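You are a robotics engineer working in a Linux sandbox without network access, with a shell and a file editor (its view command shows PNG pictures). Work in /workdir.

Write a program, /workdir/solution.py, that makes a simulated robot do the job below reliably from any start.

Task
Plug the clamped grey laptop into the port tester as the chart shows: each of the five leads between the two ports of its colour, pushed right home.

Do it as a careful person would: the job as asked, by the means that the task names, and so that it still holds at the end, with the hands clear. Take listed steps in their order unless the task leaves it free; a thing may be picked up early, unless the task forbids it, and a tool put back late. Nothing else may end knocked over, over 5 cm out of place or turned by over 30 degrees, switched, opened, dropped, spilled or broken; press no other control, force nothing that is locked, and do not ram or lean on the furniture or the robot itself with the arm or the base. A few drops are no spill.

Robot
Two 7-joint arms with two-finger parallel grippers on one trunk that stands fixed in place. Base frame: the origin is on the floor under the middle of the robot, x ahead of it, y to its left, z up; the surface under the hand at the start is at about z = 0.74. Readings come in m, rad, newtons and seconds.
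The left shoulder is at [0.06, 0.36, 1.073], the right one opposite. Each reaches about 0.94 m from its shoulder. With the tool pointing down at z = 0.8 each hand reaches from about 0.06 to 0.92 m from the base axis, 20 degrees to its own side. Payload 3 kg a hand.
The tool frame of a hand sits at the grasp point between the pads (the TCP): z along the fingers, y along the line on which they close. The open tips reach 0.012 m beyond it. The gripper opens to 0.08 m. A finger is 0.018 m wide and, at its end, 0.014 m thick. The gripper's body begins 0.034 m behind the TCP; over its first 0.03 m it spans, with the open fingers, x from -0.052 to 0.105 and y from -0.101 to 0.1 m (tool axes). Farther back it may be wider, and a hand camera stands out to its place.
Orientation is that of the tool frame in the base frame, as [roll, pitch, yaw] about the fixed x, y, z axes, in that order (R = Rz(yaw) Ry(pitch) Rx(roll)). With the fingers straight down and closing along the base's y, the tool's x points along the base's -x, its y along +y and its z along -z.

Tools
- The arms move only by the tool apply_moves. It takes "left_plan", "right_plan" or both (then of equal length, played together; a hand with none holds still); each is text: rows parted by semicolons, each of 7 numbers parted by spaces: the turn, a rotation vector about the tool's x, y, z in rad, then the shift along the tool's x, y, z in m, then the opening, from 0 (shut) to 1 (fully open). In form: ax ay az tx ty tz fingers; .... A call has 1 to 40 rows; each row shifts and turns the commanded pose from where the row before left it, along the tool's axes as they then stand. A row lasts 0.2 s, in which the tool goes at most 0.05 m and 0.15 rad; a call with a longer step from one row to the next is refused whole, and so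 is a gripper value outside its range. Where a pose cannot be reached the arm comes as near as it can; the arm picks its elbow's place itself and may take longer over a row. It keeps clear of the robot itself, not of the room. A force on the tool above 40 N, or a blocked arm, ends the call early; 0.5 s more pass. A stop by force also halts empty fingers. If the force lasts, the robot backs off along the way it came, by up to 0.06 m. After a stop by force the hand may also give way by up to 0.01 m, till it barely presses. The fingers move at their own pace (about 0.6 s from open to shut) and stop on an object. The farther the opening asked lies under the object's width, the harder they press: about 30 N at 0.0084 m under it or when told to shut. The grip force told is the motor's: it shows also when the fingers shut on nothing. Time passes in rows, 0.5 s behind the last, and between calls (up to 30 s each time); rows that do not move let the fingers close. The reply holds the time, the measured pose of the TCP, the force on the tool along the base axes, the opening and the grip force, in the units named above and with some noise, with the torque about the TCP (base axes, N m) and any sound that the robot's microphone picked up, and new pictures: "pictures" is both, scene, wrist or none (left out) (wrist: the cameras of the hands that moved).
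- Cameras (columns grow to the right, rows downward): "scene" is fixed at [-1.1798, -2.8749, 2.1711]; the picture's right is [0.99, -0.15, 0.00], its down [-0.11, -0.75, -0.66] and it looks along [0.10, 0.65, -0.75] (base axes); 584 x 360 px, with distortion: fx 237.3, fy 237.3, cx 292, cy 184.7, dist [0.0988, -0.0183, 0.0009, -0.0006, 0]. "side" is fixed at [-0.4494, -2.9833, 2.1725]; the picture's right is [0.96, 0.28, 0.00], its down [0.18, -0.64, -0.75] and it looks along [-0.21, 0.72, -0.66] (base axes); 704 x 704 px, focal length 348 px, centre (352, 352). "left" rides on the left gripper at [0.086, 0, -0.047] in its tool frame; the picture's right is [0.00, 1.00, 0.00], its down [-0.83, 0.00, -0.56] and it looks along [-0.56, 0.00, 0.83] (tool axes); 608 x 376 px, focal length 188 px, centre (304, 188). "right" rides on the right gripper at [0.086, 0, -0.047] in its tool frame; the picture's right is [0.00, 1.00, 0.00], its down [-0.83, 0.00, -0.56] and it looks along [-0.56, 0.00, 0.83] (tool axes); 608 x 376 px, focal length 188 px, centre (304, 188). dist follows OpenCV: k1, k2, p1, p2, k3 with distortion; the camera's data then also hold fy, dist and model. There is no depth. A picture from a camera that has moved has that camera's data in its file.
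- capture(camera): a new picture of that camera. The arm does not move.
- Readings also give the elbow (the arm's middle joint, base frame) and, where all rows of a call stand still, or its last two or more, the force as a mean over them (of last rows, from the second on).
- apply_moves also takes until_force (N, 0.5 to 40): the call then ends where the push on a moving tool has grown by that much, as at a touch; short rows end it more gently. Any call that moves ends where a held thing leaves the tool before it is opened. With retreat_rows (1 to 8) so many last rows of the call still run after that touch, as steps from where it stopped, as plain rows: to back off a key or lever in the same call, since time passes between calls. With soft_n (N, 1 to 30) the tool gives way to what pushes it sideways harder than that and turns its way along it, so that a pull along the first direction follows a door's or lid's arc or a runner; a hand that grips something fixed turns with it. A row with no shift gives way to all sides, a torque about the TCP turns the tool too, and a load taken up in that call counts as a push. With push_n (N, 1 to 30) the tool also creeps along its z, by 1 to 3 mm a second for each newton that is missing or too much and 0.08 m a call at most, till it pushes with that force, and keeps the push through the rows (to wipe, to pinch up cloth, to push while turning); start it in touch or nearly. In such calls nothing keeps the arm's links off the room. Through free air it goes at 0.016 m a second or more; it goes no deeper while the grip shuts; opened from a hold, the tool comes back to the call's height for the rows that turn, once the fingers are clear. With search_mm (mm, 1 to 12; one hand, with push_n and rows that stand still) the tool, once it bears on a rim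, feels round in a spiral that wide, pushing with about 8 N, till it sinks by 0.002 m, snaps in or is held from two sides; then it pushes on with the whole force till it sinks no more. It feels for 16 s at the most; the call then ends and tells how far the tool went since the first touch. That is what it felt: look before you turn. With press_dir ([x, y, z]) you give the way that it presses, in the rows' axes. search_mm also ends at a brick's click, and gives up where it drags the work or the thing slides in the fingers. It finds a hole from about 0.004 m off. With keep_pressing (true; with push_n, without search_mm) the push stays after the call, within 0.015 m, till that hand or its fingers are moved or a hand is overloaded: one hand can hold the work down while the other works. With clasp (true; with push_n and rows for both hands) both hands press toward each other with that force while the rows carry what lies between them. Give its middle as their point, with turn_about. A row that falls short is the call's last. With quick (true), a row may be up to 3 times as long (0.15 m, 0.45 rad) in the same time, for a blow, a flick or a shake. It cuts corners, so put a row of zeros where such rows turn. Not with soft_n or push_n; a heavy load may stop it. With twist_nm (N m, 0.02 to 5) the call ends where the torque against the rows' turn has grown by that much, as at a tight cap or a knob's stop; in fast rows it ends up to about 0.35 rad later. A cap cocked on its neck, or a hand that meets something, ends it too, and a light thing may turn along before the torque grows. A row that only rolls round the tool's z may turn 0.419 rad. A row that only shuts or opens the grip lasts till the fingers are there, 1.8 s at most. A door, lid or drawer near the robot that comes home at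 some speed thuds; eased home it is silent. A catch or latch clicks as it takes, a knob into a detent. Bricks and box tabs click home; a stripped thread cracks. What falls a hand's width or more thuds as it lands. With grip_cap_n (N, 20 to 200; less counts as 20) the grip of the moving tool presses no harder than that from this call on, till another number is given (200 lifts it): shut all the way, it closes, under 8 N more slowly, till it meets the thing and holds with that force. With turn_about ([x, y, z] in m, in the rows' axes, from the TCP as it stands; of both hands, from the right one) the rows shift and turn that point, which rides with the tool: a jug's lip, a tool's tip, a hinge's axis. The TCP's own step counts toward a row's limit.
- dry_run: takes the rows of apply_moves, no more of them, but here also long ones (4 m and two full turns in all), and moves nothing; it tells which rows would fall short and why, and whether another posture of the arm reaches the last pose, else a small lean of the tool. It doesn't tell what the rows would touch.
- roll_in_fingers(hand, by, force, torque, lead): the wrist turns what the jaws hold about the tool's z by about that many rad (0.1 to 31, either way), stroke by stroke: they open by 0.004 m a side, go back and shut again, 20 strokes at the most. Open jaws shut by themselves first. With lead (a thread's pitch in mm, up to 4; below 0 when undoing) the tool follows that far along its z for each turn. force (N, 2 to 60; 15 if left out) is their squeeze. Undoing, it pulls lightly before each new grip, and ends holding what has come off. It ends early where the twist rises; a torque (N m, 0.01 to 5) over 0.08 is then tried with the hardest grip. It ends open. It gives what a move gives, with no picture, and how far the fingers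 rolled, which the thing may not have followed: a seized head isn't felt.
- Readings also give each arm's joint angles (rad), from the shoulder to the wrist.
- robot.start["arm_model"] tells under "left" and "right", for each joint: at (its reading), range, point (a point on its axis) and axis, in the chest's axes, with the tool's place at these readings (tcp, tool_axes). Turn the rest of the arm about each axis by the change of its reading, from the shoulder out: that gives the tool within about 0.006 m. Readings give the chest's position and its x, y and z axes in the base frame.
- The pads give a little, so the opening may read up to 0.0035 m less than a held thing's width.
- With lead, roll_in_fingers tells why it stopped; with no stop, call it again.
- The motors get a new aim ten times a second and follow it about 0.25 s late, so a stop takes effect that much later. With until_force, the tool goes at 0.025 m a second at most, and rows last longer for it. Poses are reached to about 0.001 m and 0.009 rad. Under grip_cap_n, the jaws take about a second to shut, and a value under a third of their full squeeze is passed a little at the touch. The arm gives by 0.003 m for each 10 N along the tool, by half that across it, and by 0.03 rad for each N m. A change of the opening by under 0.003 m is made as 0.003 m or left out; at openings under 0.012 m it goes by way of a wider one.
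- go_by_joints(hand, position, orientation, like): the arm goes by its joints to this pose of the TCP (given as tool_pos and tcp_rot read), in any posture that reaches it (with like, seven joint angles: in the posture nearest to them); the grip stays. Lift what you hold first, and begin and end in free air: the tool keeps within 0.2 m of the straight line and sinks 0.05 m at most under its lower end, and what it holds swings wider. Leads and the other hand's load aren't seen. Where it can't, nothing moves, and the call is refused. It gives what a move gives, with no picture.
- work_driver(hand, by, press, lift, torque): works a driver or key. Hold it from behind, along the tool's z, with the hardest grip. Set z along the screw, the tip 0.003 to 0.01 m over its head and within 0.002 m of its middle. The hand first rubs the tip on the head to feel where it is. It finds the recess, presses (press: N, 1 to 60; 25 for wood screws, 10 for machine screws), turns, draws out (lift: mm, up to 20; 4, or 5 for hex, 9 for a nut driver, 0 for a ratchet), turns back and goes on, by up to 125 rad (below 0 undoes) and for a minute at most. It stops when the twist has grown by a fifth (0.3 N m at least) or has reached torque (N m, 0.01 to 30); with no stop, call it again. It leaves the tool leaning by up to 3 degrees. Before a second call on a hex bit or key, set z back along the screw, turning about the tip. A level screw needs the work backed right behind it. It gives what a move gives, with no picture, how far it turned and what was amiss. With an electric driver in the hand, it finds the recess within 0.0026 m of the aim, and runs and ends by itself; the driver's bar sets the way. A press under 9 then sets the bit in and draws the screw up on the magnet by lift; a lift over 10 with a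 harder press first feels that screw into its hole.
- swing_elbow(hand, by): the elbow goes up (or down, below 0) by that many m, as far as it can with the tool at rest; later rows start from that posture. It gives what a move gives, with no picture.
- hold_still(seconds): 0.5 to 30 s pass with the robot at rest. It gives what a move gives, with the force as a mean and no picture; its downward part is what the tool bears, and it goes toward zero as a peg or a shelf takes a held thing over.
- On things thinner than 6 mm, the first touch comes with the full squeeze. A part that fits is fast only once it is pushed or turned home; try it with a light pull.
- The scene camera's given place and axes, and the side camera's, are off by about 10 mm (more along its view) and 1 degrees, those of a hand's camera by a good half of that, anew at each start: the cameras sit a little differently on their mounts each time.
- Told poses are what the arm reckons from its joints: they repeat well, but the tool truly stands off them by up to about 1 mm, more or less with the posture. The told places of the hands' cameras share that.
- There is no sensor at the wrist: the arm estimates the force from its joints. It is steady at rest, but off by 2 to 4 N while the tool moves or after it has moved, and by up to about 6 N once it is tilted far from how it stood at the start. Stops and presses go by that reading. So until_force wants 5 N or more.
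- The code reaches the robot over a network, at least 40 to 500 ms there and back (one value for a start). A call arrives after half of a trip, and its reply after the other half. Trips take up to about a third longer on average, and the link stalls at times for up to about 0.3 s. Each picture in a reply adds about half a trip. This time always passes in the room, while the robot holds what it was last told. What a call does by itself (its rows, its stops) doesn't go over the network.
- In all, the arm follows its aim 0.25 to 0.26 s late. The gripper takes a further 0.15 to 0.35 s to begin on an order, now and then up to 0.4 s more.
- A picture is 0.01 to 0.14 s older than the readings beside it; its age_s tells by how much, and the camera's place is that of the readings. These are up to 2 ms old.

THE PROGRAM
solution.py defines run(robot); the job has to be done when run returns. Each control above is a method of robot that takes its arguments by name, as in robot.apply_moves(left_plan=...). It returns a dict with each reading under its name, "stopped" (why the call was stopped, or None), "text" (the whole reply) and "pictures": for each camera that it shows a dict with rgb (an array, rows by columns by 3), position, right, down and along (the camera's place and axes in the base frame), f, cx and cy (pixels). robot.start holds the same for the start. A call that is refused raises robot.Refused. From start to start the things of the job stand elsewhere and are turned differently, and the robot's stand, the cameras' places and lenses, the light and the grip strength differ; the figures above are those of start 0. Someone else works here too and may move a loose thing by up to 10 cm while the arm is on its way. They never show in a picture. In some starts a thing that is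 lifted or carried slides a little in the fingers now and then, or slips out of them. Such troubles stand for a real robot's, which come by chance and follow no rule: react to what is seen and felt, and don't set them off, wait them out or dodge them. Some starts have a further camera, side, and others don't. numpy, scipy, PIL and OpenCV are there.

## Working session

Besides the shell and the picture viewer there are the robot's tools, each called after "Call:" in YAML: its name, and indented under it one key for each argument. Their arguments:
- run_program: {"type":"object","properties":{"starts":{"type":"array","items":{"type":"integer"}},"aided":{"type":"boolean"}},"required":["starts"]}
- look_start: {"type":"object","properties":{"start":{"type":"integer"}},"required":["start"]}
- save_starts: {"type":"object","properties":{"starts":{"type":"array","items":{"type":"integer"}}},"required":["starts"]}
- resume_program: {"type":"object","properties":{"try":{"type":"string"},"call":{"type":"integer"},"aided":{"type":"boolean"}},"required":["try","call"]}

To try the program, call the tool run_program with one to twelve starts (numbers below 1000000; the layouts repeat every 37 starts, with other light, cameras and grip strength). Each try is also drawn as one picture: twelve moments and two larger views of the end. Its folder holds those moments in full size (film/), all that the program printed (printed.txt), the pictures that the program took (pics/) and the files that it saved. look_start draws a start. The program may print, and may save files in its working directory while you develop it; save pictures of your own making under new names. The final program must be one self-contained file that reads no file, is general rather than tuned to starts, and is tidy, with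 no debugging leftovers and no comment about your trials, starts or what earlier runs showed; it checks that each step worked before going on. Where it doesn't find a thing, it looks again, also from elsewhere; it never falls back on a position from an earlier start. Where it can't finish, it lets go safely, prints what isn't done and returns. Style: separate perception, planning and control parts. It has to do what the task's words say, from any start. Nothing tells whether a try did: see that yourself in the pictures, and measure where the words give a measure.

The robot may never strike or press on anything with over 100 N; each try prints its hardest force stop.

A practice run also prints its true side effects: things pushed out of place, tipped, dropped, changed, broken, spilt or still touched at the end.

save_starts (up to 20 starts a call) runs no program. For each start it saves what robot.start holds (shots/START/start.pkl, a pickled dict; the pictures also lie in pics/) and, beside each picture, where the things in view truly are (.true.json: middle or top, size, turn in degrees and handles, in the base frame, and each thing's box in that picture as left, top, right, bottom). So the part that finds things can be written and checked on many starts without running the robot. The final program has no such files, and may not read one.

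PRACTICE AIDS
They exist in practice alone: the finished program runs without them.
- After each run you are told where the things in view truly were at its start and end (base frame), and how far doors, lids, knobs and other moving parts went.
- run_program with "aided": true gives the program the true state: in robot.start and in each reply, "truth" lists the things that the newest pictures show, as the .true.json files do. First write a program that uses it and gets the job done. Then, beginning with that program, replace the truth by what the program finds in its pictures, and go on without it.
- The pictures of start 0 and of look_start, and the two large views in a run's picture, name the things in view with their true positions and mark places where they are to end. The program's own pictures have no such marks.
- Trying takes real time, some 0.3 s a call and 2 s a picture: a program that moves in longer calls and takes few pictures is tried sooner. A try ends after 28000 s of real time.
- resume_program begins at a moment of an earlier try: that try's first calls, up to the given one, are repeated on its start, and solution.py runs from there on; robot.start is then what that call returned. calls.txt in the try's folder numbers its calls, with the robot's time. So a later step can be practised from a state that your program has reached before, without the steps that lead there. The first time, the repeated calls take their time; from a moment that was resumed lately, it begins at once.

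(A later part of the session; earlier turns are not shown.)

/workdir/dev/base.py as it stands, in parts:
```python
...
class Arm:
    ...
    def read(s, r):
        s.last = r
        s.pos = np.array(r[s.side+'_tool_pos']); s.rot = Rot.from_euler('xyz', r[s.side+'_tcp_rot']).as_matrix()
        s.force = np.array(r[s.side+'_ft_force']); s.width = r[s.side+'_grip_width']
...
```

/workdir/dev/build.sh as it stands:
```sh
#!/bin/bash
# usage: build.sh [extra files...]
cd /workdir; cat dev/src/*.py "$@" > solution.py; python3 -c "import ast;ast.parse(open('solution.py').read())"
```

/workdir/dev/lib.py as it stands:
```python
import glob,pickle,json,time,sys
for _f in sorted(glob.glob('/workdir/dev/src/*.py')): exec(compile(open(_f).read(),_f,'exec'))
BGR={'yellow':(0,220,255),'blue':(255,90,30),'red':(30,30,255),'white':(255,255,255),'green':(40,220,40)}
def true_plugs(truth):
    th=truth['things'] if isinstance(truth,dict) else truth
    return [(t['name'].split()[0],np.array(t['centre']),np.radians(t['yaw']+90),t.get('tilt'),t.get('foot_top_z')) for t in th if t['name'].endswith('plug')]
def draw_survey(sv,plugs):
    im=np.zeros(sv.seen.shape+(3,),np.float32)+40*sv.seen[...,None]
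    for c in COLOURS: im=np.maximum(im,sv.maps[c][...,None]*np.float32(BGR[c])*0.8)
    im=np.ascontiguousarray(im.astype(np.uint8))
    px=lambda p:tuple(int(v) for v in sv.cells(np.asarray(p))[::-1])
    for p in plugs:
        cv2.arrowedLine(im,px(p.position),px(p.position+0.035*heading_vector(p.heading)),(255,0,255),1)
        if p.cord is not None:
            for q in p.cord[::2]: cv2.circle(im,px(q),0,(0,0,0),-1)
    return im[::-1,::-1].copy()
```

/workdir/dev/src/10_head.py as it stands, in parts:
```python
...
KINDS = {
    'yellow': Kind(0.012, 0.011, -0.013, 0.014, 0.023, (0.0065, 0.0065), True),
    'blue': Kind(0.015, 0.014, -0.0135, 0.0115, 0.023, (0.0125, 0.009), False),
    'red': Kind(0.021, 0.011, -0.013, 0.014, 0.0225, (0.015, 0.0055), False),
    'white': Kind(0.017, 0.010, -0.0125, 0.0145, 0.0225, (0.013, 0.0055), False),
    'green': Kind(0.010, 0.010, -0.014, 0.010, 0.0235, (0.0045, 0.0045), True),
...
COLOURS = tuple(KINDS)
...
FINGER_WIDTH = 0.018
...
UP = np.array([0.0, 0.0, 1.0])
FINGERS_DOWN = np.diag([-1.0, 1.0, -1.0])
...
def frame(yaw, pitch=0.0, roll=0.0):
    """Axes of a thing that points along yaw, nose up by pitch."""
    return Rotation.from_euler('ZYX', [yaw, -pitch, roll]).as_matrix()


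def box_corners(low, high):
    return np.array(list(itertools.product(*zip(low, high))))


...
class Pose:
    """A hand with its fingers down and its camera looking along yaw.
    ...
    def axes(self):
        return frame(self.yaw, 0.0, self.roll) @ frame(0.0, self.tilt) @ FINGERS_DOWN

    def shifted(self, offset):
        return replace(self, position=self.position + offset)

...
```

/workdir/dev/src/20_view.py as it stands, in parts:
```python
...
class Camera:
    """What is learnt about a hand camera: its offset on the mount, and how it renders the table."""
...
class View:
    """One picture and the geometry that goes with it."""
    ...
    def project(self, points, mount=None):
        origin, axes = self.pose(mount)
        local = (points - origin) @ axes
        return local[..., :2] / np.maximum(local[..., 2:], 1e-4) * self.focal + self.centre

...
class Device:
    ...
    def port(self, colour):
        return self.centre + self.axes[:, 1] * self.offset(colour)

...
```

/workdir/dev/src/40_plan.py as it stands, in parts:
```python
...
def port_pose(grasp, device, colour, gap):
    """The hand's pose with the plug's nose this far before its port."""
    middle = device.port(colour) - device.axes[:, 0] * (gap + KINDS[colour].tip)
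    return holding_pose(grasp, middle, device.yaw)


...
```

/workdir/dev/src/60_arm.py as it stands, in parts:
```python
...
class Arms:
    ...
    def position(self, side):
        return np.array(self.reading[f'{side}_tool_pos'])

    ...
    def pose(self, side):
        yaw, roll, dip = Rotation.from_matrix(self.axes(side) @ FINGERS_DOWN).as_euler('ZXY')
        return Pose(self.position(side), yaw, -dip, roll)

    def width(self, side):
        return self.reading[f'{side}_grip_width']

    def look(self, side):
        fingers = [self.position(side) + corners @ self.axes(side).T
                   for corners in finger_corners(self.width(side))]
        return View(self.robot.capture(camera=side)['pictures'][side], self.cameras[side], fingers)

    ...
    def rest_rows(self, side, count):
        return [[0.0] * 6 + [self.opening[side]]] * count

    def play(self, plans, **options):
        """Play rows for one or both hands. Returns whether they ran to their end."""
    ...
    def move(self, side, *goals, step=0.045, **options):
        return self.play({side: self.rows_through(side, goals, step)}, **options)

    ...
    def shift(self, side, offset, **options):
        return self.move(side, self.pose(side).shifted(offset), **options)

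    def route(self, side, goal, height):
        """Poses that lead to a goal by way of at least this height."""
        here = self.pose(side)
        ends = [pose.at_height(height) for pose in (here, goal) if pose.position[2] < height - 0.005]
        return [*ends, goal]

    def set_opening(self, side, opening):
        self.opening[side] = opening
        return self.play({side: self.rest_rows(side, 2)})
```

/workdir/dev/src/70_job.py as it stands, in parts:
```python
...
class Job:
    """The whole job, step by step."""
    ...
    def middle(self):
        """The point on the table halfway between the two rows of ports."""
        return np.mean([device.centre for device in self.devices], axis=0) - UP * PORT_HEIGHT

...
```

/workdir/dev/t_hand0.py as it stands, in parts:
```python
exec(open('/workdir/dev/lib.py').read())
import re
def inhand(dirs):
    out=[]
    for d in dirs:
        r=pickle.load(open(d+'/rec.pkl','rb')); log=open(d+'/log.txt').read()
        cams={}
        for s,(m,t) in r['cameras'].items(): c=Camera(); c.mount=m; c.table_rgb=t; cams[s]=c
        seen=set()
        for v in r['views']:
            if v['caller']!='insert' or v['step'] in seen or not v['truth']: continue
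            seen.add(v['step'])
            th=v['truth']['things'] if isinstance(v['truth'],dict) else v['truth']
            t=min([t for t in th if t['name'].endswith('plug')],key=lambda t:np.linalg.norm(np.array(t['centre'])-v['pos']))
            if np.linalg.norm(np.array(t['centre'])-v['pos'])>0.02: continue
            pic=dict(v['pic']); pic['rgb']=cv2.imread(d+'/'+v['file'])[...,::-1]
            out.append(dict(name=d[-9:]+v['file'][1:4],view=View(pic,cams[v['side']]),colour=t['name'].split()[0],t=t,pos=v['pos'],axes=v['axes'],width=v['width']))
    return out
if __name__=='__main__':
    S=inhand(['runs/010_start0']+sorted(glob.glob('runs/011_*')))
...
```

```bash
cd /workdir; cat > dev/exp_search.py <<'E'


def _truth(arms, side, colour):
    arms.look(side); tr = _REC[-1]['truth']; th = tr['things'] if isinstance(tr, dict) else tr
    return min([t for t in th if t['name'].endswith('plug') and t['name'].startswith(colour)], key=lambda t: np.linalg.norm(np.array(t['centre']) - arms.position(side)))


def _trial(job, step, label, aside=0, up=0, pitch=0, roll=0, remedy=None, push=30):
    arms, grasp, device, colour = job.arms, step.grasp, step.device, step.plug.colour
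    side, kind = grasp.side, KINDS[colour]
    base = port_pose(grasp, device, colour, 0.0)
    nose_tool = base.axes.T @ (device.port(colour) - base.position)
    def at(gap, roll=roll):
        turned = replace(base, tilt=base.tilt + np.radians(pitch), roll=np.radians(roll))
        target = device.port(colour) + device.axes @ (-gap, aside / 1000, up / 1000 + 0.0015)
        return replace(turned, position=target - turned.axes @ nose_tool)
    n = arms.sounds['snap']; out = [colour, label]
    def state(tag):
        t = _truth(arms, side, colour)
        out.append('| %s%s left %.0f ax %.0f p %d' % (tag, ' SNAP' if arms.sounds['snap'] > n else '', (device.port(colour)[0] - t['centre'][0] - kind.front) * 1000,
                   (t['centre'][0] - arms.position(side)[0]) * 1000, t['tilt'] - 90) + (' FELL' if t['centre'][2] < 0.77 else ''))
        return arms.sounds['snap'] > n
    ahead = lambda: [float(v) for v in arms.axes(side).T @ device.axes[:, 0]]
    arms.move(side, at(0.02), step=0.01)
    arms.move(side, at(0.003), step=0.01)
    arms.move(side, at(0.003))
    arms.play({side: arms.rest_rows(side, 3)}, push_n=push, search_mm=5, press_dir=ahead())
    ok = state('search')
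    if not ok and remedy == 'wiggle':
        here = arms.pose(side)
        arms.move(side, *[here.shifted(UP * z / 1000) for z in (2, -2, 4, -4, 0)], step=0.001, push_n=20, press_dir=ahead())
        ok = state('wiggle')
        if not ok:
            arms.shift(side, device.axes[:, 0] * 0.02, step=0.003, until_force=32); ok = state('push')
    if not ok and remedy == 'sweep':
        arms.move(side, at(0.003)); arms.move(side, at(-0.003), step=0.002, until_force=6)
        gap = (at(0).position - arms.position(side)) @ device.axes[:, 0]
        arms.move(side, *[at(gap, r) for r in np.linspace(roll, -roll / 2, 20)], push_n=8, press_dir=ahead())
        ok = state('sweep')
        if not ok:
            arms.shift(side, device.axes[:, 0] * 0.02, step=0.003, until_force=32); ok = state('push')
    if not ok and remedy == 'press':
        arms.set_opening(side, kind.width + 0.007); state('released')
        behind = Pose(device.port(colour) - device.axes[:, 0] * (kind.tip - kind.rear + FINGER_WIDTH / 2) + UP * 0.004, device.yaw)
        arms.move(side, behind, step=0.008); arms.set_opening(side, 0.0); state('shut w%.1f' % (arms.width(side) * 1000))
        arms.shift(side, device.axes[:, 0] * 0.03, step=0.003, until_force=34); state('press')
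    else:
        arms.shift(side, -device.axes[:, 0] * 0.022, step=0.004)
    print(*out, file=_LOG, flush=True)


def _insert(self, step):
    arms, grasp, device, colour = self.arms, step.grasp, step.device, step.plug.colour
    side = grasp.side
    ready = port_pose(grasp, device, colour, 0.03)
    arms.move(side, *arms.route(side, ready, self.middle[2] + 0.09), step=0.025)
    s = 1 if grasp.pose.tilt < 0.1 else -1
    tests = [('pitch%d' % (10 * s), dict(pitch=10 * s, up=2.5 * s, remedy='wiggle'))]
    if not KINDS[colour].round_nose: tests = [('roll5', dict(roll=5, remedy='sweep')), ('roll12', dict(roll=-12, remedy='sweep'))] + tests
    for label, kw in tests + [('weak', dict(push=9, up=-1.5, remedy='press'))]:
        _trial(self, step, label, **kw)
    _DONE.add(colour); device.seated.add(colour)
    return True
_DONE = set()
Job.insert = _insert
Job.missing = lambda self: [(c, d) for c in COLOURS for d in self.devices if c not in _DONE]
Job.resting_pose = lambda self, side: Pose(np.array([0.5, 0.28 if side == 'left' else -0.33, 1.25]))
Job.MAX_STEPS = 9
E
dev/build.sh dev/debug.py dev/exp_search.py
```

```text
(no output)
```

Call:
run_program:
  starts: [0,3]
  aided: true

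```text
start 0: the program ran to its end; ended at 654 s after 294 calls; force stops 9, the hardest at 48 N; side effects: none; picture: runs/014_start0/film.png
truly, at the start (base frame, m): yellow power lead middle [0.622, 0.183, 0.743]; yellow power plug middle [0.666, 0.049, 0.745], turned -170.0 degrees; yellow power plug middle [0.628, 0.042, 0.745], turned -170.0 degrees; blue network lead middle [0.669, -0.258, 0.743]; blue network plug middle [0.671, -0.115, 0.747], turned 7.0 degrees; blue network plug middle [0.633, -0.12, 0.747], turned 7.0 degrees; red screen lead middle [0.514, 0.058, 0.743]; red screen plug middle [0.529, -0.08, 0.745], turned -180.0 degrees; red screen plug middle [0.491, -0.08, 0.745], turned -180.0 degrees; white data lead middle [0.449, -0.322, 0.743]; white data plug middle [0.498, -0.19, 0.745], turned -12.0 degrees; white data plug middle [0.461, -0.182, 0.745], turned -12.0 degrees; green sound lead middle [0.533, 0.234, 0.742]; green sound plug middle [0.495, 0.096, 0.745], turned 157.0 degrees; green sound plug middle [0.46, 0.111, 0.745], turned 157.0 degrees
truly, at the end (base frame, m): yellow power lead middle [0.572, -0.024, 0.755]; yellow power plug middle [0.679, 0.062, 0.749], turned -114.0 degrees; yellow power plug middle [0.709, -0.137, 0.788], turned -92.0 degrees; blue network lead middle [0.57, 0.04, 0.755]; blue network plug middle [0.659, -0.114, 0.748], turned -104.0 degrees; blue network plug middle [0.714, 0.167, 0.792], turned -87.0 degrees; red screen lead middle [0.58, 0.11, 0.754]; red screen plug middle [0.712, 0.126, 0.791], turned -88.0 degrees; red screen plug middle [0.528, -0.04, 0.745], turned -174.0 degrees; white data lead middle [0.557, -0.278, 0.753]; white data plug middle [0.712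, -0.18, 0.791], turned -89.0 degrees; white data plug middle [0.46, -0.181, 0.745], turned -14.0 degrees; green sound lead middle [0.59, 0.165, 0.752]; green sound plug middle [0.717, 0.042, 0.792], turned -91.0 degrees; green sound plug middle [0.46, 0.113, 0.745], turned 165.0 degrees; port test chart middle [0.947, -0.225, 0.873], turned -90.0 degrees
Done.

start 3: the program ran to its end; ended at 621 s after 283 calls; force stops 10, the hardest at 59 N; side effects: none; picture: runs/014_start3/film.png
truly, at the start (base frame, m): yellow power lead middle [0.664, 0.245, 0.743]; yellow power plug middle [0.683, 0.105, 0.745], turned 180.0 degrees; yellow power plug middle [0.645, 0.105, 0.745], turned 180.0 degrees; blue network lead middle [0.658, -0.152, 0.743]; blue network plug middle [0.695, -0.014, 0.747], turned -7.0 degrees; blue network plug middle [0.657, -0.01, 0.747], turned -7.0 degrees; red screen lead middle [0.484, 0.126, 0.743]; red screen plug middle [0.552, 0.003, 0.745], turned -159.0 degrees; red screen plug middle [0.516, -0.011, 0.745], turned -159.0 degrees; white data lead middle [0.515, -0.3, 0.743]; white data plug middle [0.567, -0.169, 0.745], turned -14.0 degrees; white data plug middle [0.53, -0.16, 0.745], turned -14.0 degrees; green sound lead middle [0.577, 0.212, 0.742]; green sound plug middle [0.584, 0.069, 0.745], turned 175.0 degrees; green sound plug middle [0.546, 0.072, 0.745], turned 175.0 degrees
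truly, at the end (base frame, m): yellow power lead middle [0.618, 0.045, 0.756]; yellow power plug middle [0.689, 0.11, 0.745], turned -147.0 degrees; yellow power plug middle [0.76, -0.088, 0.791], turned -91.0 degrees; blue network lead middle [0.61, 0.11, 0.759]; blue network plug middle [0.704, -0.02, 0.747], turned -92.0 degrees; blue network plug middle [0.766, 0.217, 0.792], turned -88.0 degrees; red screen lead middle [0.57, -0.174, 0.754]; red screen plug middle [0.565, -0.005, 0.745], turned -46.0 degrees; white data lead middle [0.668, -0.246, 0.745]; white data plug middle [0.722, -0.125, 0.749], turned -84.0 degrees; white data plug middle [0.527, -0.156, 0.745], turned 21.0 degrees; green sound lead middle [0.595, 0.204, 0.742]; green sound plug middle [0.649, 0.058, 0.745], turned -161.0 degrees; green sound plug middle [0.547, 0.072, 0.745], turned 176.0 degrees; port test chart middle [0.984, -0.174, 0.873], turned -91.0 degrees
Done.
```

```bash
cd /workdir; for d in runs/014_start0 runs/014_start3; do echo == $d; grep -E "^(yellow|blue|red|white|green) |Error|Trace" $d/log.txt | cut -c1-190; done
```

```text
== runs/014_start0
blue roll5 | search left 9 ax 3 p -3 | sweep left 6 ax 3 p -1 | push SNAP left -1 ax -0 p 0
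blue roll12 | search left 10 ax 0 p 0 | sweep left 7 ax 0 p 0 | push SNAP left -1 ax -2 p 0
blue pitch10 | search left 5 ax -2 p 5 | wiggle left 5 ax -2 p 4 | push left 2 ax -4 p 2
blue weak | search left 3 ax -4 p 0 | released left 3 ax -4 p 0 | shut w3.8 left 3 ax 30 p 0 | press left 1 ax 27 p 2
yellow pitch10 | search left 2 ax 5 p 13 | wiggle left 2 ax 5 p 13 | push left 2 ax -1 p 13
yellow weak | search left 3 ax -1 p 7 | released left 3 ax -1 p 7 | shut w4.5 left 3 ax 27 p 7 | press left 2 ax 26 p 15
white roll5 | search left 5 ax 3 p -9 | sweep left 7 ax 3 p -7 | push left -0 ax -4 p 2
white roll12 | search left 5 ax -4 p 0 | sweep left 5 ax -5 p -1 | push left 5 ax -9 p 2
white pitch10 | search left 5 ax -10 p 8 | wiggle left 5 ax -10 p 8 | push left 5 ax -10 p 7
white weak | search left 6 ax -11 p -10 | released left 6 ax -11 p -1 | shut w5.6 left 5 ax 22 p 1 | press left -0 ax 22 p 5
green pitch10 | search left 5 ax 4 p 5 | wiggle left 5 ax 3 p 4 | push SNAP left -1 ax -0 p 2
green weak | search left 5 ax -1 p -4 | released left 5 ax -1 p -3 | shut w3.8 left 5 ax 31 p -3 | press SNAP left -1 ax 25 p -1
red roll5 | search left 6 ax 2 p -1 | sweep left 6 ax 2 p 0 | push SNAP left -0 ax -3 p 0
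red roll12 | search left 7 ax -3 p -2 | sweep left 6 ax -2 p -1 | push left 6 ax -11 p 2
red pitch10 | search left 6 ax -10 p 8 | wiggle left 6 ax -10 p 8 | push left 6 ax -10 p 7
red weak | search left 6 ax -11 p 0 | released left 6 ax -11 p 0 | shut w4.6 left 6 ax 25 p 0 | press left 1 ax 21 p 5
== runs/014_start3
blue roll5 | search left 9 ax 2 p 0 | sweep left 7 ax 2 p 1 | push SNAP left -1 ax -1 p 1
blue roll12 | search left 10 ax -1 p 0 | sweep left 7 ax -1 p 1 | push left 1 ax -4 p 0
blue pitch10 | search SNAP left -1 ax -0 p 0
blue weak | search left 4 ax 0 p -1 | released left 4 ax 0 p -1 | shut w3.8 left 4 ax 30 p -1 | press SNAP left -1 ax 28 p 1
yellow pitch-10 | search left 3 ax 2 p -16 | wiggle left 3 ax 2 p -16 | push left 3 ax -6 p -15
yellow weak | search left 4 ax -4 p 0 | released left 4 ax -4 p 0 | shut w4.6 left 4 ax 26 p 0 | press left 3 ax 22 p 5
green pitch-10 | search left 118 ax -119 p 0 FELL | wiggle left 118 ax -119 p 0 FELL | push left 118 ax -120 p 0 FELL
green weak | search left 118 ax -117 p 0 FELL | released left 118 ax -117 p 0 FELL | shut w0.0 left 118 ax -85 p 0 FELL | press left 118 ax -115 p 0 FELL
white roll5 | search left -7 ax 3 p 77 | sweep left -7 ax 4 p 83 | push left -7 ax 4 p 82
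white roll12 | search left -7 ax 4 p 80 | sweep left -7 ax 4 p 81 | push left -7 ax 3 p 81
white pitch-10 | search left -4 ax 1 p 74 | wiggle left -5 ax 2 p 74 | push left -5 ax 2 p 74
white weak | search left -7 ax 4 p 84 | released left -5 ax 2 p 78 | shut w0.0 left 41 ax -15 p 0 FELL | press left 41 ax -43 p 0 FELL
red roll5 | search left 6 ax 4 p -5 | sweep left 6 ax 3 p -3 | push SNAP left 1 ax -3 p 0
red roll12 | search left 8 ax -3 p -4 | sweep left 7 ax -3 p -2 | push left 7 ax -9 p 0
red pitch10 | search left 7 ax -8 p 12 | wiggle left 7 ax -9 p 12 | push left 7 ax -9 p 14
red weak | search left 7 ax -10 p 3 | released left 7 ax -10 p 3 | shut w5.3 left 7 ax 24 p 3 | press left 2 ax 22 p 5
```

```bash
cd /workdir; cat > dev/hand_data.py <<'E'
exec(open('/workdir/dev/lib.py').read())
def inhand(dirs,callers=('insert','_trial','_truth','inspect')):
    out=[]
    for d in dirs:
        if not glob.glob(d+'/rec.pkl'): continue
        r=pickle.load(open(d+'/rec.pkl','rb'))
        cams={}
        for s,(m,t) in r['cameras'].items(): c=Camera(); c.mount=m; c.table_rgb=t; cams[s]=c
        face=np.mean([x[0][0] for x in r['devices']])
        for v in r['views']:
            if v['caller'] not in callers or not v['truth'] or not 0.008<v['width']<0.0225: continue
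            th=v['truth']['things'] if isinstance(v['truth'],dict) else v['truth']
            th=[t for t in th if t['name'].endswith('plug')]
            if not th: continue
            t=min(th,key=lambda t:np.linalg.norm(np.array(t['centre'])-v['pos']))
            c=t['name'].split()[0]
            if np.linalg.norm(np.array(t['centre'])-v['pos'])>0.02 or v['width']>KINDS[c].width+0.003: continue
            pic=dict(v['pic']); pic['rgb']=cv2.imread(d+'/'+v['file'])[...,::-1]
            yaw,roll,dip=Rotation.from_matrix(v['axes']@FINGERS_DOWN).as_euler('ZXY')
            out.append(dict(name=d[5:8]+'_'+d.split('start')[1]+'_'+v['file'][1:4],view=View(pic,cams[v['side']]),colour=c,t=t,pos=v['pos'],axes=v['axes'],width=v['width'],
                pose=Pose(v['pos'],yaw,-dip,roll),centre=np.array(t['centre']),pitch=np.radians(t['tilt']-90),gap=face-t['centre'][0]-KINDS[c].tip,caller=v['caller']))
    return out
def crop(s,z=5,lines=()):
    u=np.int32(s['view'].project(s['pos']+s['axes']@(0,0,.006))); x0,y0=u[0]-32,u[1]-50
    im=s['view'].rgb[y0:y0+84,x0:x0+64][...,::-1].astype(np.float32); im=np.clip(255*(im/np.percentile(im,99.5))**0.7,0,255).astype(np.uint8)
    im=cv2.resize(im,None,fx=z,fy=z,interpolation=cv2.INTER_CUBIC)
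    for l in lines:
        for p in (l-(x0,y0)+0.5)*z-0.5: cv2.circle(im,tuple(np.int32(np.round(p))),1,(255,0,255),-1)
    cv2.putText(im,s['name'],(2,12),0,0.4,(0,255,255),1)
    return im
E
cat > dev/t_hand1.py <<'E'
exec(open('/workdir/dev/hand_data.py').read())
S=inhand(sorted(glob.glob('runs/01[0134]_*')))
print(len(S),Counter((s['colour'],s['centre'][2]<0.76) for s in S))
rows=[]
for sel in (lambda s:s['centre'][2]<0.76 and s['pose'].tilt<0.1, lambda s:s['centre'][2]<0.76 and s['pose'].tilt>0.1):
    ims=[]
    for c in COLOURS:
        C=[s for s in S if s['colour']==c and sel(s) and abs(s['pitch'])<0.01 and -0.0014<s['width']-KINDS[c].width<-0.0005]
        s=max(C,key=lambda s:cv2.Laplacian(cv2.GaussianBlur(s['view'].rgb[200:330,200:400,1].astype(np.float32),(0,0),0.8),cv2.CV_32F).std()/s['view'].rgb[200:330,200:400,1].std())
        k=KINDS[c]; ax=frame(s['pose'].yaw)
        pts=s['centre']+box_corners((k.rear,-k.width/2,-k.height/2),(k.front,k.width/2,k.height/2))@ax.T
        more=s['centre']+np.array([(k.rear-0.01,0,0),(k.tip,0,k.hole[1]/2)])@ax.T
        ims.append(crop(s,6,[s['view'].project(pts),s['view'].project(more)]))
    rows.append(np.hstack(ims))
cv2.imwrite('view/a.png',np.vstack(rows))
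E
python3 dev/t_hand1.py
```

```text
281 Counter({('blue', np.False_): 51, ('white', np.False_): 44, ('red', np.False_): 43, ('yellow', np.False_): 36, ('green', np.False_): 31, ('blue', np.True_): 22, ('yellow', np.True_): 16, ('green', np.True_): 15, ('white', np.True_): 12, ('red', np.True_): 11})
```

View /workdir/view/a.png

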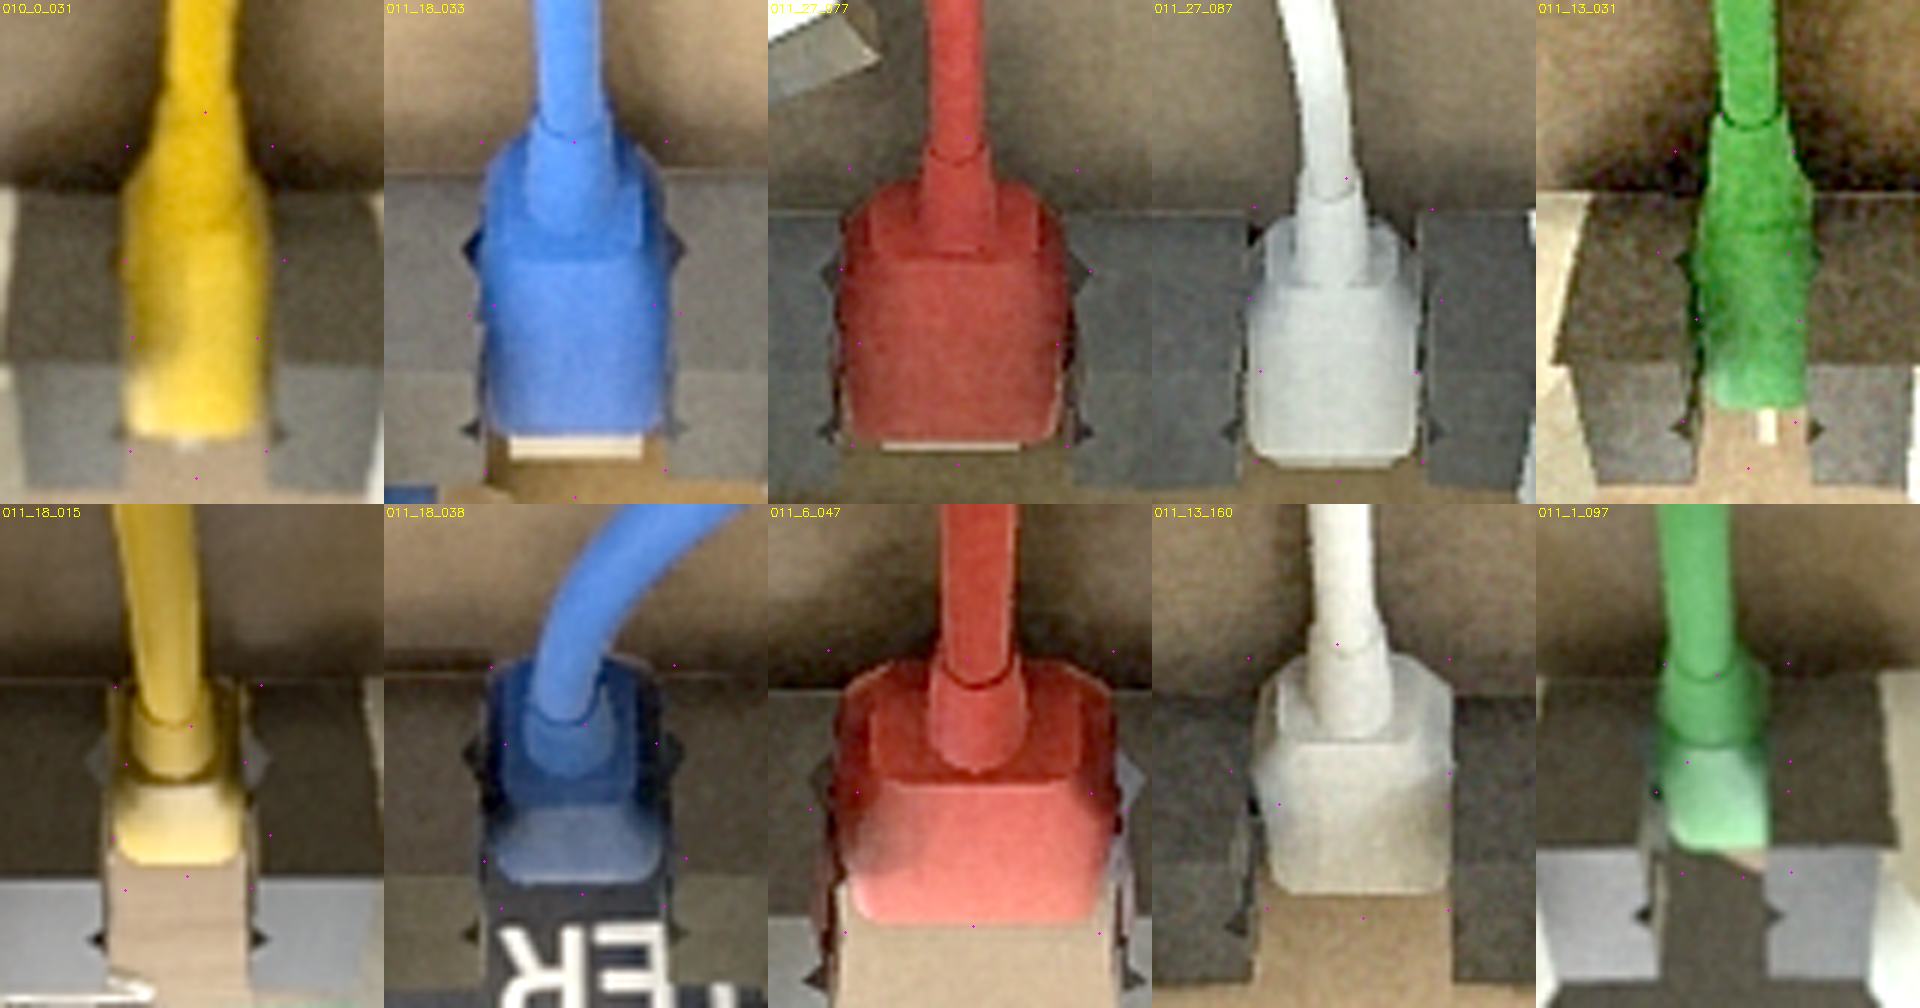

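```bash
cd /workdir; cat > dev/t_hand2.py <<'E'
exec(open('/workdir/dev/hand_data.py').read())
from scipy.ndimage import map_coordinates
# shape: front, rear, taper, radius, rear_w, rear_h, sleeve_len, sleeve_r0, sleeve_r1  (mm)
SH={c:np.array([k.front*1e3,k.rear*1e3,5,3 if c not in('green',) else 4.5,.65*k.width*1e3,.65*k.height*1e3,9,3.3,2.6]) for c,k in KINDS.items()}
try: SH=pickle.load(open('/workdir/dev/shapes.pkl','rb'))
except Exception: pass
ANG=np.linspace(0,2*np.pi,16,endpoint=False)+np.pi/16
DIRS=np.c_[np.cos(ANG),np.sin(ANG)]
def ring(x,w,h,r):
    r=min(r,w/2,h/2)
    return np.c_[np.full(16,x),np.sign(DIRS)*(w/2-r,h/2-r)+r*DIRS]
def model(c,sh):
    k=KINDS[c]; f,re,t,r,rw,rh,sl,s0,s1=sh*1e-3
    return np.array([ring(f,k.width,k.height,r),ring(re+t,k.width,k.height,r),ring(re,rw,rh,r*rw/k.width*0.5),ring(re,2*s0,2*s0,s0),ring(re-sl,2*s1,2*s1,s1)])
def along(poly,n):
    poly=np.r_[poly,poly[:1]]; d=np.r_[0,np.cumsum(np.linalg.norm(np.diff(poly,axis=0),axis=1))]
    s=np.linspace(0,d[-1],n+1); p=np.c_[np.interp(s,d,poly[:,0]),np.interp(s,d,poly[:,1])]
    t=np.diff(p,axis=0); return (p[1:]+p[:-1])/2, t[:,::-1]*(1,-1)/np.linalg.norm(t,axis=1,keepdims=True).clip(1e-6)
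def edges(view,rings,centre,axes):
    px=view.project(centre+rings@axes.T).astype(np.float32)
    hull=lambda p:cv2.convexHull(p.reshape(-1,2))[:,0]
    body,sleeve=hull(px[:3]),hull(px[3:])
    a,b,c=along(body,60),along(px[2],24),along(sleeve,24)
    P,N=np.r_[a[0],b[0],c[0]],np.r_[a[1],b[1],c[1]]
    mid=px[4].mean(0); half=np.ptp(px[4][:,0])/2
    W=np.ones(len(P)); hidden=(abs(P[:,0]-mid[0])<half+1)&(P[:,1]<px[3][:,1].max()-1)
    W[:84][hidden[:84]]=0; W[84:][(abs(P[84:,0]-mid[0])<half-0.5)&(P[84:,1]<mid[1])]=0
    W[60:]*=0.7
    return P,N,W
def grads(view):
    im=np.log(cv2.GaussianBlur(view.rgb.astype(np.float32),(0,0),0.7)+12)
    return cv2.Sobel(im,cv2.CV_32F,1,0,scale=1/8),cv2.Sobel(im,cv2.CV_32F,0,1,scale=1/8)
def strength(G,P,N):
    P=P.astype(np.float32); P=P[None] if P.ndim==2 else P
    gx,gy=(cv2.remap(g,P[...,0],P[...,1],cv2.INTER_LINEAR) for g in G)
    nx,ny=N[:,0,None],N[:,1,None]
    return np.sqrt(np.linalg.norm(gx*nx+gy*ny,axis=-1))-0.5*np.sqrt(np.linalg.norm(gx*ny-gy*nx,axis=-1))
def score(s,rings,v):
    ax=frame(s['pose'].yaw,0,s['pose'].roll)
    P,N,W=edges(s['view'],rings,s['nom']+ax@(v[:3]*1e-3),ax@frame(0,np.radians(v[3]),np.radians(v[4])))
    return (strength(s['G'],P,N)[0]@W)/90
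def prep(s):
    s['G']=grads(s['view']); t=s['pose'].tilt
    s['nom']=s['centre'].copy()
def fit(s,rings,pitches,rolls=(0,),free=True):
    ax=frame(s['pose'].yaw,0,s['pose'].roll); best=(-9,)
    sh=np.array([(a,b) for a in np.arange(-5,5.1,1) for b in np.arange(-14,14.1,1)])
    J=np.stack([s['view'].project(s['nom']+ax[:,i]*1e-3)-s['view'].project(s['nom']) for i in (1,2)],1)
    for p in pitches:
      for r in rolls:
        P,N,W=edges(s['view'],rings,s['nom'],ax@frame(0,np.radians(p),np.radians(r)))
        sc=strength(s['G'],P+sh[:,None],N)@W/90; i=sc.argmax()
        if sc[i]>best[0]: best=(sc[i],np.r_[0,np.linalg.solve(J,sh[i]),p,r])
    v0=best[1]; idx=[0,1,2,3,4] if free else [0,1,2]
    def f(x):
        v=v0.copy(); v[idx]=x; return -score(s,rings,v)+0.0005*v[0]**2
    r=minimize(f,v0[idx],method='Nelder-Mead',options=dict(initial_simplex=v0[idx]+np.r_[np.zeros((1,len(idx))),np.diag([1,.4,.4,2,4][:len(idx)])],xatol=0.1,fatol=2e-4))
    v=v0.copy(); v[idx]=r.x
    return v,-r.fun
if __name__=='__main__':
    S=inhand(sorted(glob.glob('runs/01[0134]_*')))
    S=[s for s in S if (s['gap']>0.008 or s['centre'][2]<0.76) and abs(s['pitch'])<0.5]
    for s in S: prep(s)
    if 'train' in sys.argv:
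      for c in COLOURS:
        C=[s for s in S if s['colour']==c and -0.0013<s['width']-KINDS[c].width<-0.0005 and abs(s['pose'].roll)<0.05]
        for it in range(3):
            rings=model(c,SH[c]); V=[fit(s,rings,[np.degrees(s['pitch'])],free=False)[0] for s in C]
            def f(x):
                rings=model(c,x); return -np.mean([score(s,rings,v) for s,v in zip(C,V)])
            r=minimize(f,SH[c],method='Powell',options=dict(xtol=0.1,ftol=1e-3,maxiter=2),bounds=[(x-2,x+2) for x in SH[c]]); 
            if r.fun<f(SH[c]): SH[c]=r.x
        print(c,len(C),SH[c].round(1),round(-r.fun,3),'offset',np.mean(V,0).round(1)[:3],flush=True)
      pickle.dump(SH,open('/workdir/dev/shapes.pkl','wb'))
    ims=[]
    for c in COLOURS:
        C=[s for s in S if s['colour']==c]; rings=model(c,SH[c]); E=[]
        for s in C:
            v,q=fit(s,rings,np.arange(-24,25,3)); s['v']=v; E.append((v[3]-np.degrees(s['pitch']),v[4],q))
        E=np.array(E); print(c,len(C),'pitch err med %.1f mad %.1f  >4deg: %d'%(np.median(E[:,0]),np.median(abs(E[:,0]-np.median(E[:,0]))),(abs(E[:,0])>4).sum()),'roll mad %.1f'%np.median(abs(E[:,1])),np.sort(E[:,0]).round().astype(int)[[0,1,2,3,-4,-3,-2,-1]])
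        row=[]
        for i in list(np.argsort(-abs(E[:,0]))[:5])+[0,5,10]:
            s=C[i]; v=s['v']; ax=frame(s['pose'].yaw,0,s['pose'].roll)
            P,N,W=edges(s['view'],rings,s['nom']+ax@(v[:3]*1e-3),ax@frame(0,np.radians(v[3]),np.radians(v[4])))
            im=crop(s,3,[P[W>0]]); cv2.putText(im,'%.0f/%.0f r%.0f'%(v[3],np.degrees(s['pitch']),v[4]),(2,245),0,0.5,(255,255,0),1); row.append(im)
        ims.append(np.hstack(row))
    cv2.imwrite('view/a.png',np.vstack(ims))
E
time python3 dev/t_hand2.py train
```

```text
yellow 32 [ 14.2 -13.    5.9   2.6   6.5   9.4  14.7   5.    0.3] 0.355 offset [-0.4 -0.7 -0.9]
blue 31 [ 11.5 -13.2   4.7   2.9  10.5  10.7  14.6   3.7   1.6] 0.33 offset [-0.2 -0.7 -0.8]
red 28 [ 14.  -12.6   4.7   3.1  14.6   8.6  13.8   3.7   1.9] 0.341 offset [-0.8 -0.4 -0.6]
white 30 [ 14.9 -12.7   4.8   3.2  11.9   7.2  14.9   3.6   2. ] 0.415 offset [-0.6 -0.3 -0.7]
green 25 [  9.9 -15.3   9.    3.7   6.5  10.5  12.9   3.7   1.3] 0.309 offset [-0.7 -0.6 -0.9]
yellow 44 pitch err med 2.0 mad 2.1  >4deg: 17 roll mad 1.0 [-16 -15  -3  -3  20  22  22  23]
blue 55 pitch err med 3.7 mad 3.0  >4deg: 26 roll mad 0.8 [-2  0  0  0 13 13 15 19]
red 34 pitch err med 0.3 mad 0.6  >4deg: 0 roll mad 0.5 [-2 -1 -1 -1  2  3  3  4]
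white 36 pitch err med 0.5 mad 0.7  >4deg: 2 roll mad 0.8 [-1 -1 -1  0  2  3  5 24]
green 37 pitch err med 6.2 mad 3.7  >4deg: 29 roll mad 2.0 [-21 -18 -14  -1  18  18  19  26]
real	0m38.774s
user	0m37.918s
sys	0m1.008s
```

View /workdir/view/a.png

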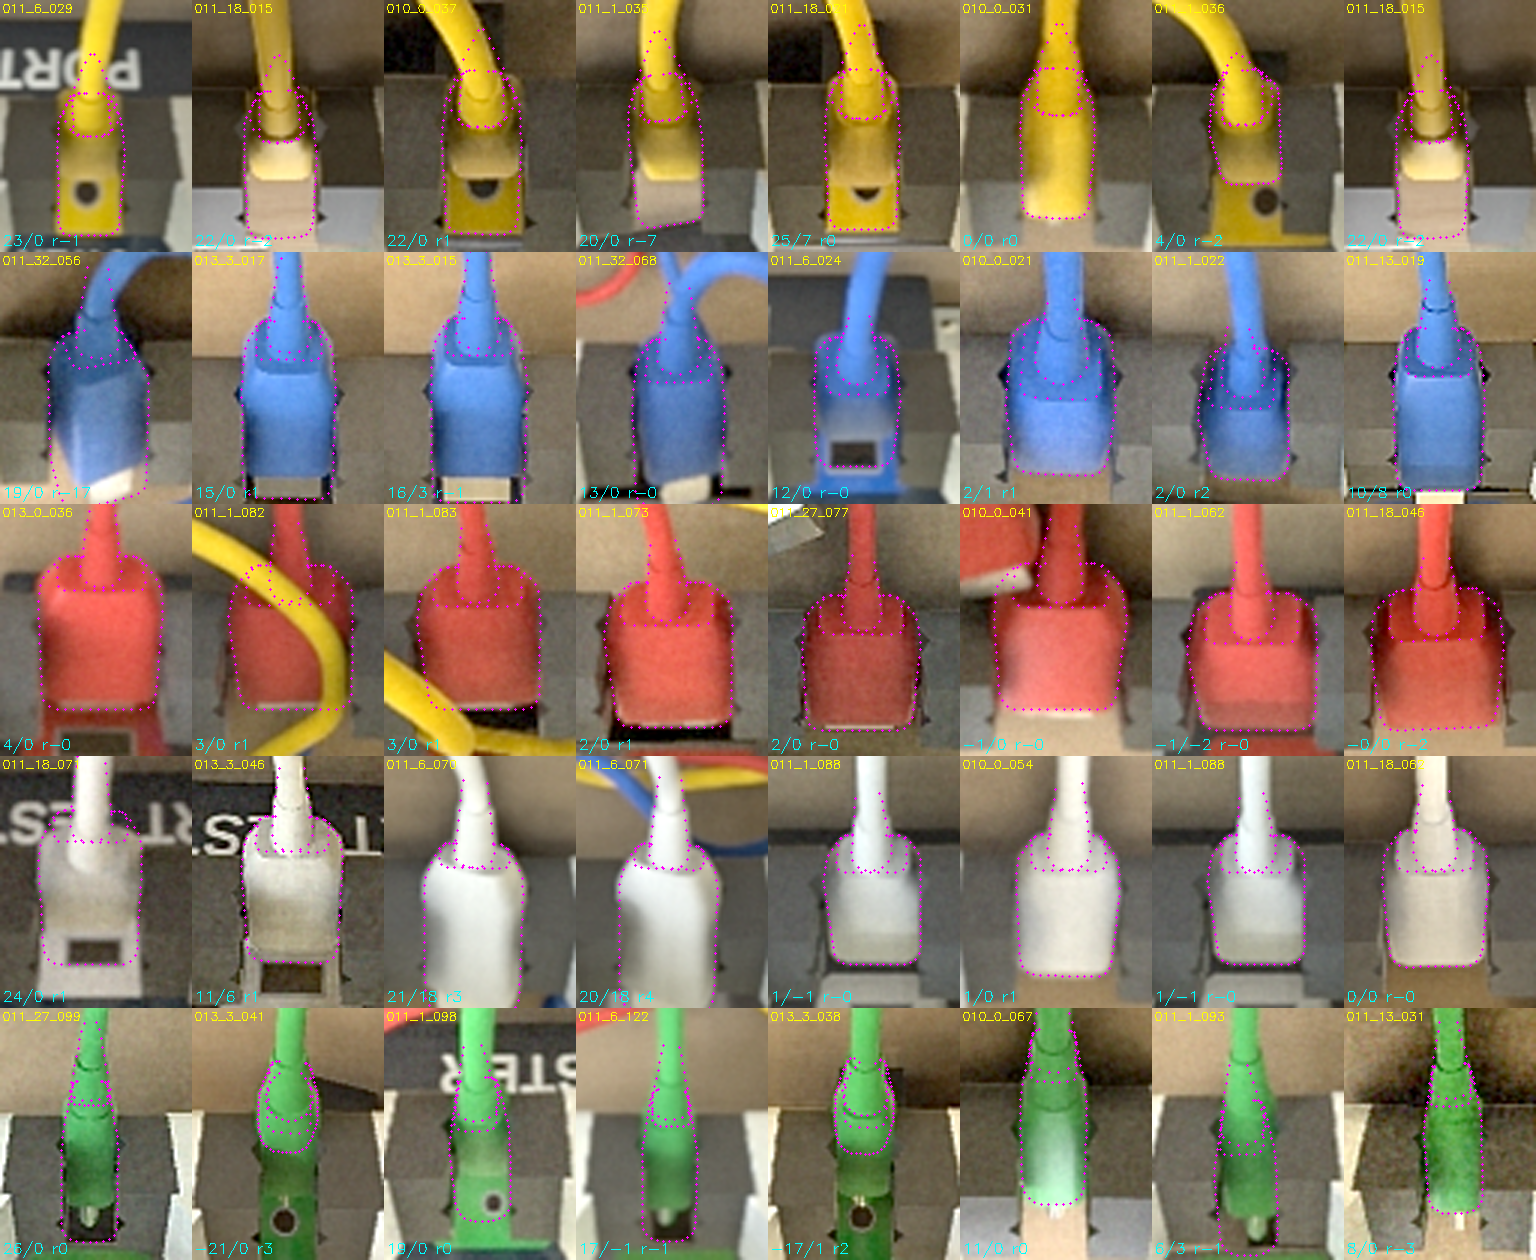

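```bash
cd /workdir; cat > dev/t_hand3.py <<'E'
exec(open('/workdir/dev/hand_data.py').read())
TINT={'yellow':(.6,.6,-1.0),'blue':(-.9,0,1.1),'red':(1.2,-1,0),'white':(-.4,0,1.4),'green':(-.8,1.6,-.6)}
# per kind: front, rear, radius ; common: taper, rw, rh, sleeve len, r0, r1
SH={c:np.array([k.front*1e3,k.rear*1e3+.3,3.,4.8,9.]) for c,k in KINDS.items()}
ANG=np.linspace(0,2*np.pi,16,endpoint=False)+np.pi/16
DIRS=np.c_[np.cos(ANG),np.sin(ANG)]
def ring(x,w,h,r):
    r=min(r,w/2,h/2)
    return np.c_[np.full(16,x),np.sign(DIRS)*(w/2-r,h/2-r)+r*DIRS]
def model(c,sh):
    k=KINDS[c]; f,re,r,t,sl=sh*1e-3; s0,s1=.0035,.0028
    return np.array([ring(f,k.width,k.height,r),ring(re+t,k.width,k.height,r),ring(re,.7*k.width,.75*k.height,.4*r),ring(re,2*s0,2*s0,s0),ring(re-sl,2*s1,2*s1,s1)])
def along(poly,n):
    poly=np.r_[poly,poly[:1]]; d=np.r_[0,np.cumsum(np.linalg.norm(np.diff(poly,axis=0),axis=1))]
    s=np.linspace(0,d[-1],n+1); p=np.c_[np.interp(s,d,poly[:,0]),np.interp(s,d,poly[:,1])]
    t=np.diff(p,axis=0); return (p[1:]+p[:-1])/2, t[:,::-1]*(-1,1)
def edges(view,rings,centre,axes):
    px=view.project(centre+rings@axes.T).astype(np.float32)
    hull=lambda p:cv2.convexHull(p.reshape(-1,2))[:,0]
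    body,sleeve=hull(px[:3]),hull(px[3:])
    a,b,c=along(body,60),along(hull(px[2]),24),along(hull(px[4]),12)
    P,N=np.r_[a[0],b[0],c[0]],np.r_[a[1],b[1],c[1]]
    L=np.linalg.norm(N,axis=1).clip(1e-6); N=N/L[:,None]
    mid=px[4].mean(0); half=np.ptp(px[4][:,0])/2
    W=L*(SIDE+abs(N[:,1])); hidden=(abs(P[:,0]-mid[0])<half+0.5)&(P[:,1]<px[3][:,1].mean())
    hidden[84:]=P[84:,1]<mid[1]
    W[hidden]=0; W[60:]*=CREASE
    return P,N,W
def grads(view,c):
    im=np.log(cv2.GaussianBlur(view.rgb.astype(np.float32),(0,0),0.7)+12)
    im=np.dstack([im@np.float32(TINT[c]),im.mean(-1)])
    return cv2.Sobel(im,cv2.CV_32F,1,0,scale=1/8),cv2.Sobel(im,cv2.CV_32F,0,1,scale=1/8)
def strength(G,P,N):
    P=P.astype(np.float32); P=P[None] if P.ndim==2 else P
    gx,gy=(cv2.remap(g,P[...,0],P[...,1],cv2.INTER_LINEAR) for g in G)
    nx,ny=N[:,0,None],N[:,1,None]
    d=gx*nx+gy*ny
    v=np.where(np.arange(len(N))<60,d[...,0],abs(d[...,1]))
    return np.sign(v)*abs(v)**POW
SIDE,CREASE,POW=0.05,0.7,0.5
def score(s,rings,v):
    ax=frame(s['pose'].yaw,0,s['pose'].roll)
    P,N,W=edges(s['view'],rings,s['nom']+ax@(v[:3]*1e-3),ax@frame(0,np.radians(v[3]),np.radians(v[4])))
    return (strength(s['G'],P,N)[0]@W)/50
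def prep(s):
    s['G']=grads(s['view'],s['colour']); s['nom']=s['centre'].copy()
def fit(s,rings,pitches,rolls=(0,),free=True):
    ax=frame(s['pose'].yaw,0,s['pose'].roll); best=(-9,)
    sh=np.array([(a,b) for a in np.arange(-4,4.1,1) for b in np.arange(-14,14.1,1)])
    J=np.stack([s['view'].project(s['nom']+ax[:,i]*1e-3)-s['view'].project(s['nom']) for i in (1,2)],1)
    for p in pitches:
      for r in rolls:
        P,N,W=edges(s['view'],rings,s['nom'],ax@frame(0,np.radians(p),np.radians(r)))
        sc=strength(s['G'],P+sh[:,None],N)@W/50; i=sc.argmax()
        if sc[i]>best[0]: best=(sc[i],np.r_[0,np.linalg.solve(J,sh[i]),p,r])
    v0=best[1]; idx=[1,2,3,4] if free else [1,2]
    def f(x):
        v=v0.copy(); v[idx]=x; return -score(s,rings,v)
    r=minimize(f,v0[idx],method='Nelder-Mead',options=dict(initial_simplex=v0[idx]+np.r_[np.zeros((1,len(idx))),np.diag([.4,.4,2,4][:len(idx)])],xatol=0.1,fatol=2e-4))
    v=v0.copy(); v[idx]=r.x
    return v,-r.fun
if __name__=='__main__':
    S=inhand(sorted(glob.glob('runs/01[0134]_*')))
    S=[s for s in S if (s['gap']>0.02 and s['pose'].tilt<0.1 or s['centre'][2]<0.76) and abs(s['pitch'])<0.5 and (KINDS[s['colour']].round_nose or -0.0013<s['width']-KINDS[s['colour']].width<-0.0003)]
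    for s in S: prep(s)
    for c in COLOURS:
        C=[s for s in S if s['colour']==c and -0.0013<s['width']-KINDS[c].width<-0.0005 and abs(s['pose'].roll)<0.05]
        for it in range(3):
            rings=model(c,SH[c]); V=[fit(s,rings,[np.degrees(s['pitch'])],free=False)[0] for s in C]
            def f(x):
                rings=model(c,x); return -np.mean([score(s,rings,v) for s,v in zip(C,V)])
            r=minimize(f,SH[c],method='Nelder-Mead',options=dict(initial_simplex=SH[c]+np.r_[np.zeros((1,5)),np.eye(5)*.7],xatol=0.1,fatol=1e-3)); SH[c]=r.x
        print(c,len(C),SH[c].round(1),round(-r.fun,3),'offset',np.mean(V,0).round(1)[:3],flush=True)
    ims=[]
    for c in COLOURS:
        C=[s for s in S if s['colour']==c]; rings=model(c,SH[c]); E=[]
        for s in C:
            v,q=fit(s,rings,np.arange(-24,25,3)); s['v']=v; E.append((v[3]-np.degrees(s['pitch']),v[4],q))
        E=np.array(E); print(c,len(C),'pitch err med %.1f mad %.1f  >4deg: %d'%(np.median(E[:,0]),np.median(abs(E[:,0]-np.median(E[:,0]))),(abs(E[:,0])>4).sum()),'roll mad %.1f'%np.median(abs(E[:,1])),np.sort(E[:,0]).round().astype(int)[[0,1,2,3,-4,-3,-2,-1]],np.sort(abs(E[:,1])).round()[-4:])
        row=[]
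        for i in list(np.argsort(-abs(E[:,0]))[:6])+[0,5,10]:
            s=C[i]; v=s['v']; ax=frame(s['pose'].yaw,0,s['pose'].roll)
            P,N,W=edges(s['view'],rings,s['nom']+ax@(v[:3]*1e-3),ax@frame(0,np.radians(v[3]),np.radians(v[4])))
            im=crop(s,3,[P[W>0]]); cv2.putText(im,'%.0f/%.0f r%.0f'%(v[3],np.degrees(s['pitch']),v[4]),(2,245),0,0.5,(255,255,0),1); row.append(im)
        ims.append(np.hstack(row))
    cv2.imwrite('view/a.png',np.vstack(ims))
E
time python3 dev/t_hand3.py
```

```text
yellow 16 [ 14.1 -13.1   2.8   4.4  10.2] 0.505 offset [ 0.  -0.8 -1.5]
blue 18 [ 11.2 -13.1   3.1   4.1  10. ] 0.653 offset [ 0.  -0.7 -1.1]
red 18 [ 14.  -12.8   2.5   4.7  10.1] 0.92 offset [ 0.  -0.7 -0.6]
white 19 [ 14.7 -13.    3.2   4.4   9.9] 0.866 offset [ 0.  -0.5 -0.2]
green 20 [ 10.4 -15.6   3.2   4.9  10. ] 0.383 offset [ 0.  -0.5 -1.6]
yellow 24 pitch err med 0.2 mad 1.4  >4deg: 4 roll mad 4.1 [-27 -23  -5  -3   2   3   3   6] [11. 13. 16. 17.]
blue 20 pitch err med -0.7 mad 1.1  >4deg: 2 roll mad 3.2 [-29 -25  -2  -2   1   2   2   3] [6. 7. 7. 8.]
red 19 pitch err med -0.1 mad 1.0  >4deg: 3 roll mad 1.0 [-15  -2  -2  -1   1   1  10  11] [2. 2. 2. 2.]
white 19 pitch err med 0.1 mad 0.7  >4deg: 1 roll mad 0.6 [-20  -2  -1  -1   1   1   1   1] [3. 3. 3. 4.]
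green 26 pitch err med -1.2 mad 1.6  >4deg: 6 roll mad 6.3 [-21 -14 -13  -8   1   1   7  12] [16. 16. 23. 37.]
real	0m12.957s
user	0m12.622s
sys	0m0.450s
```

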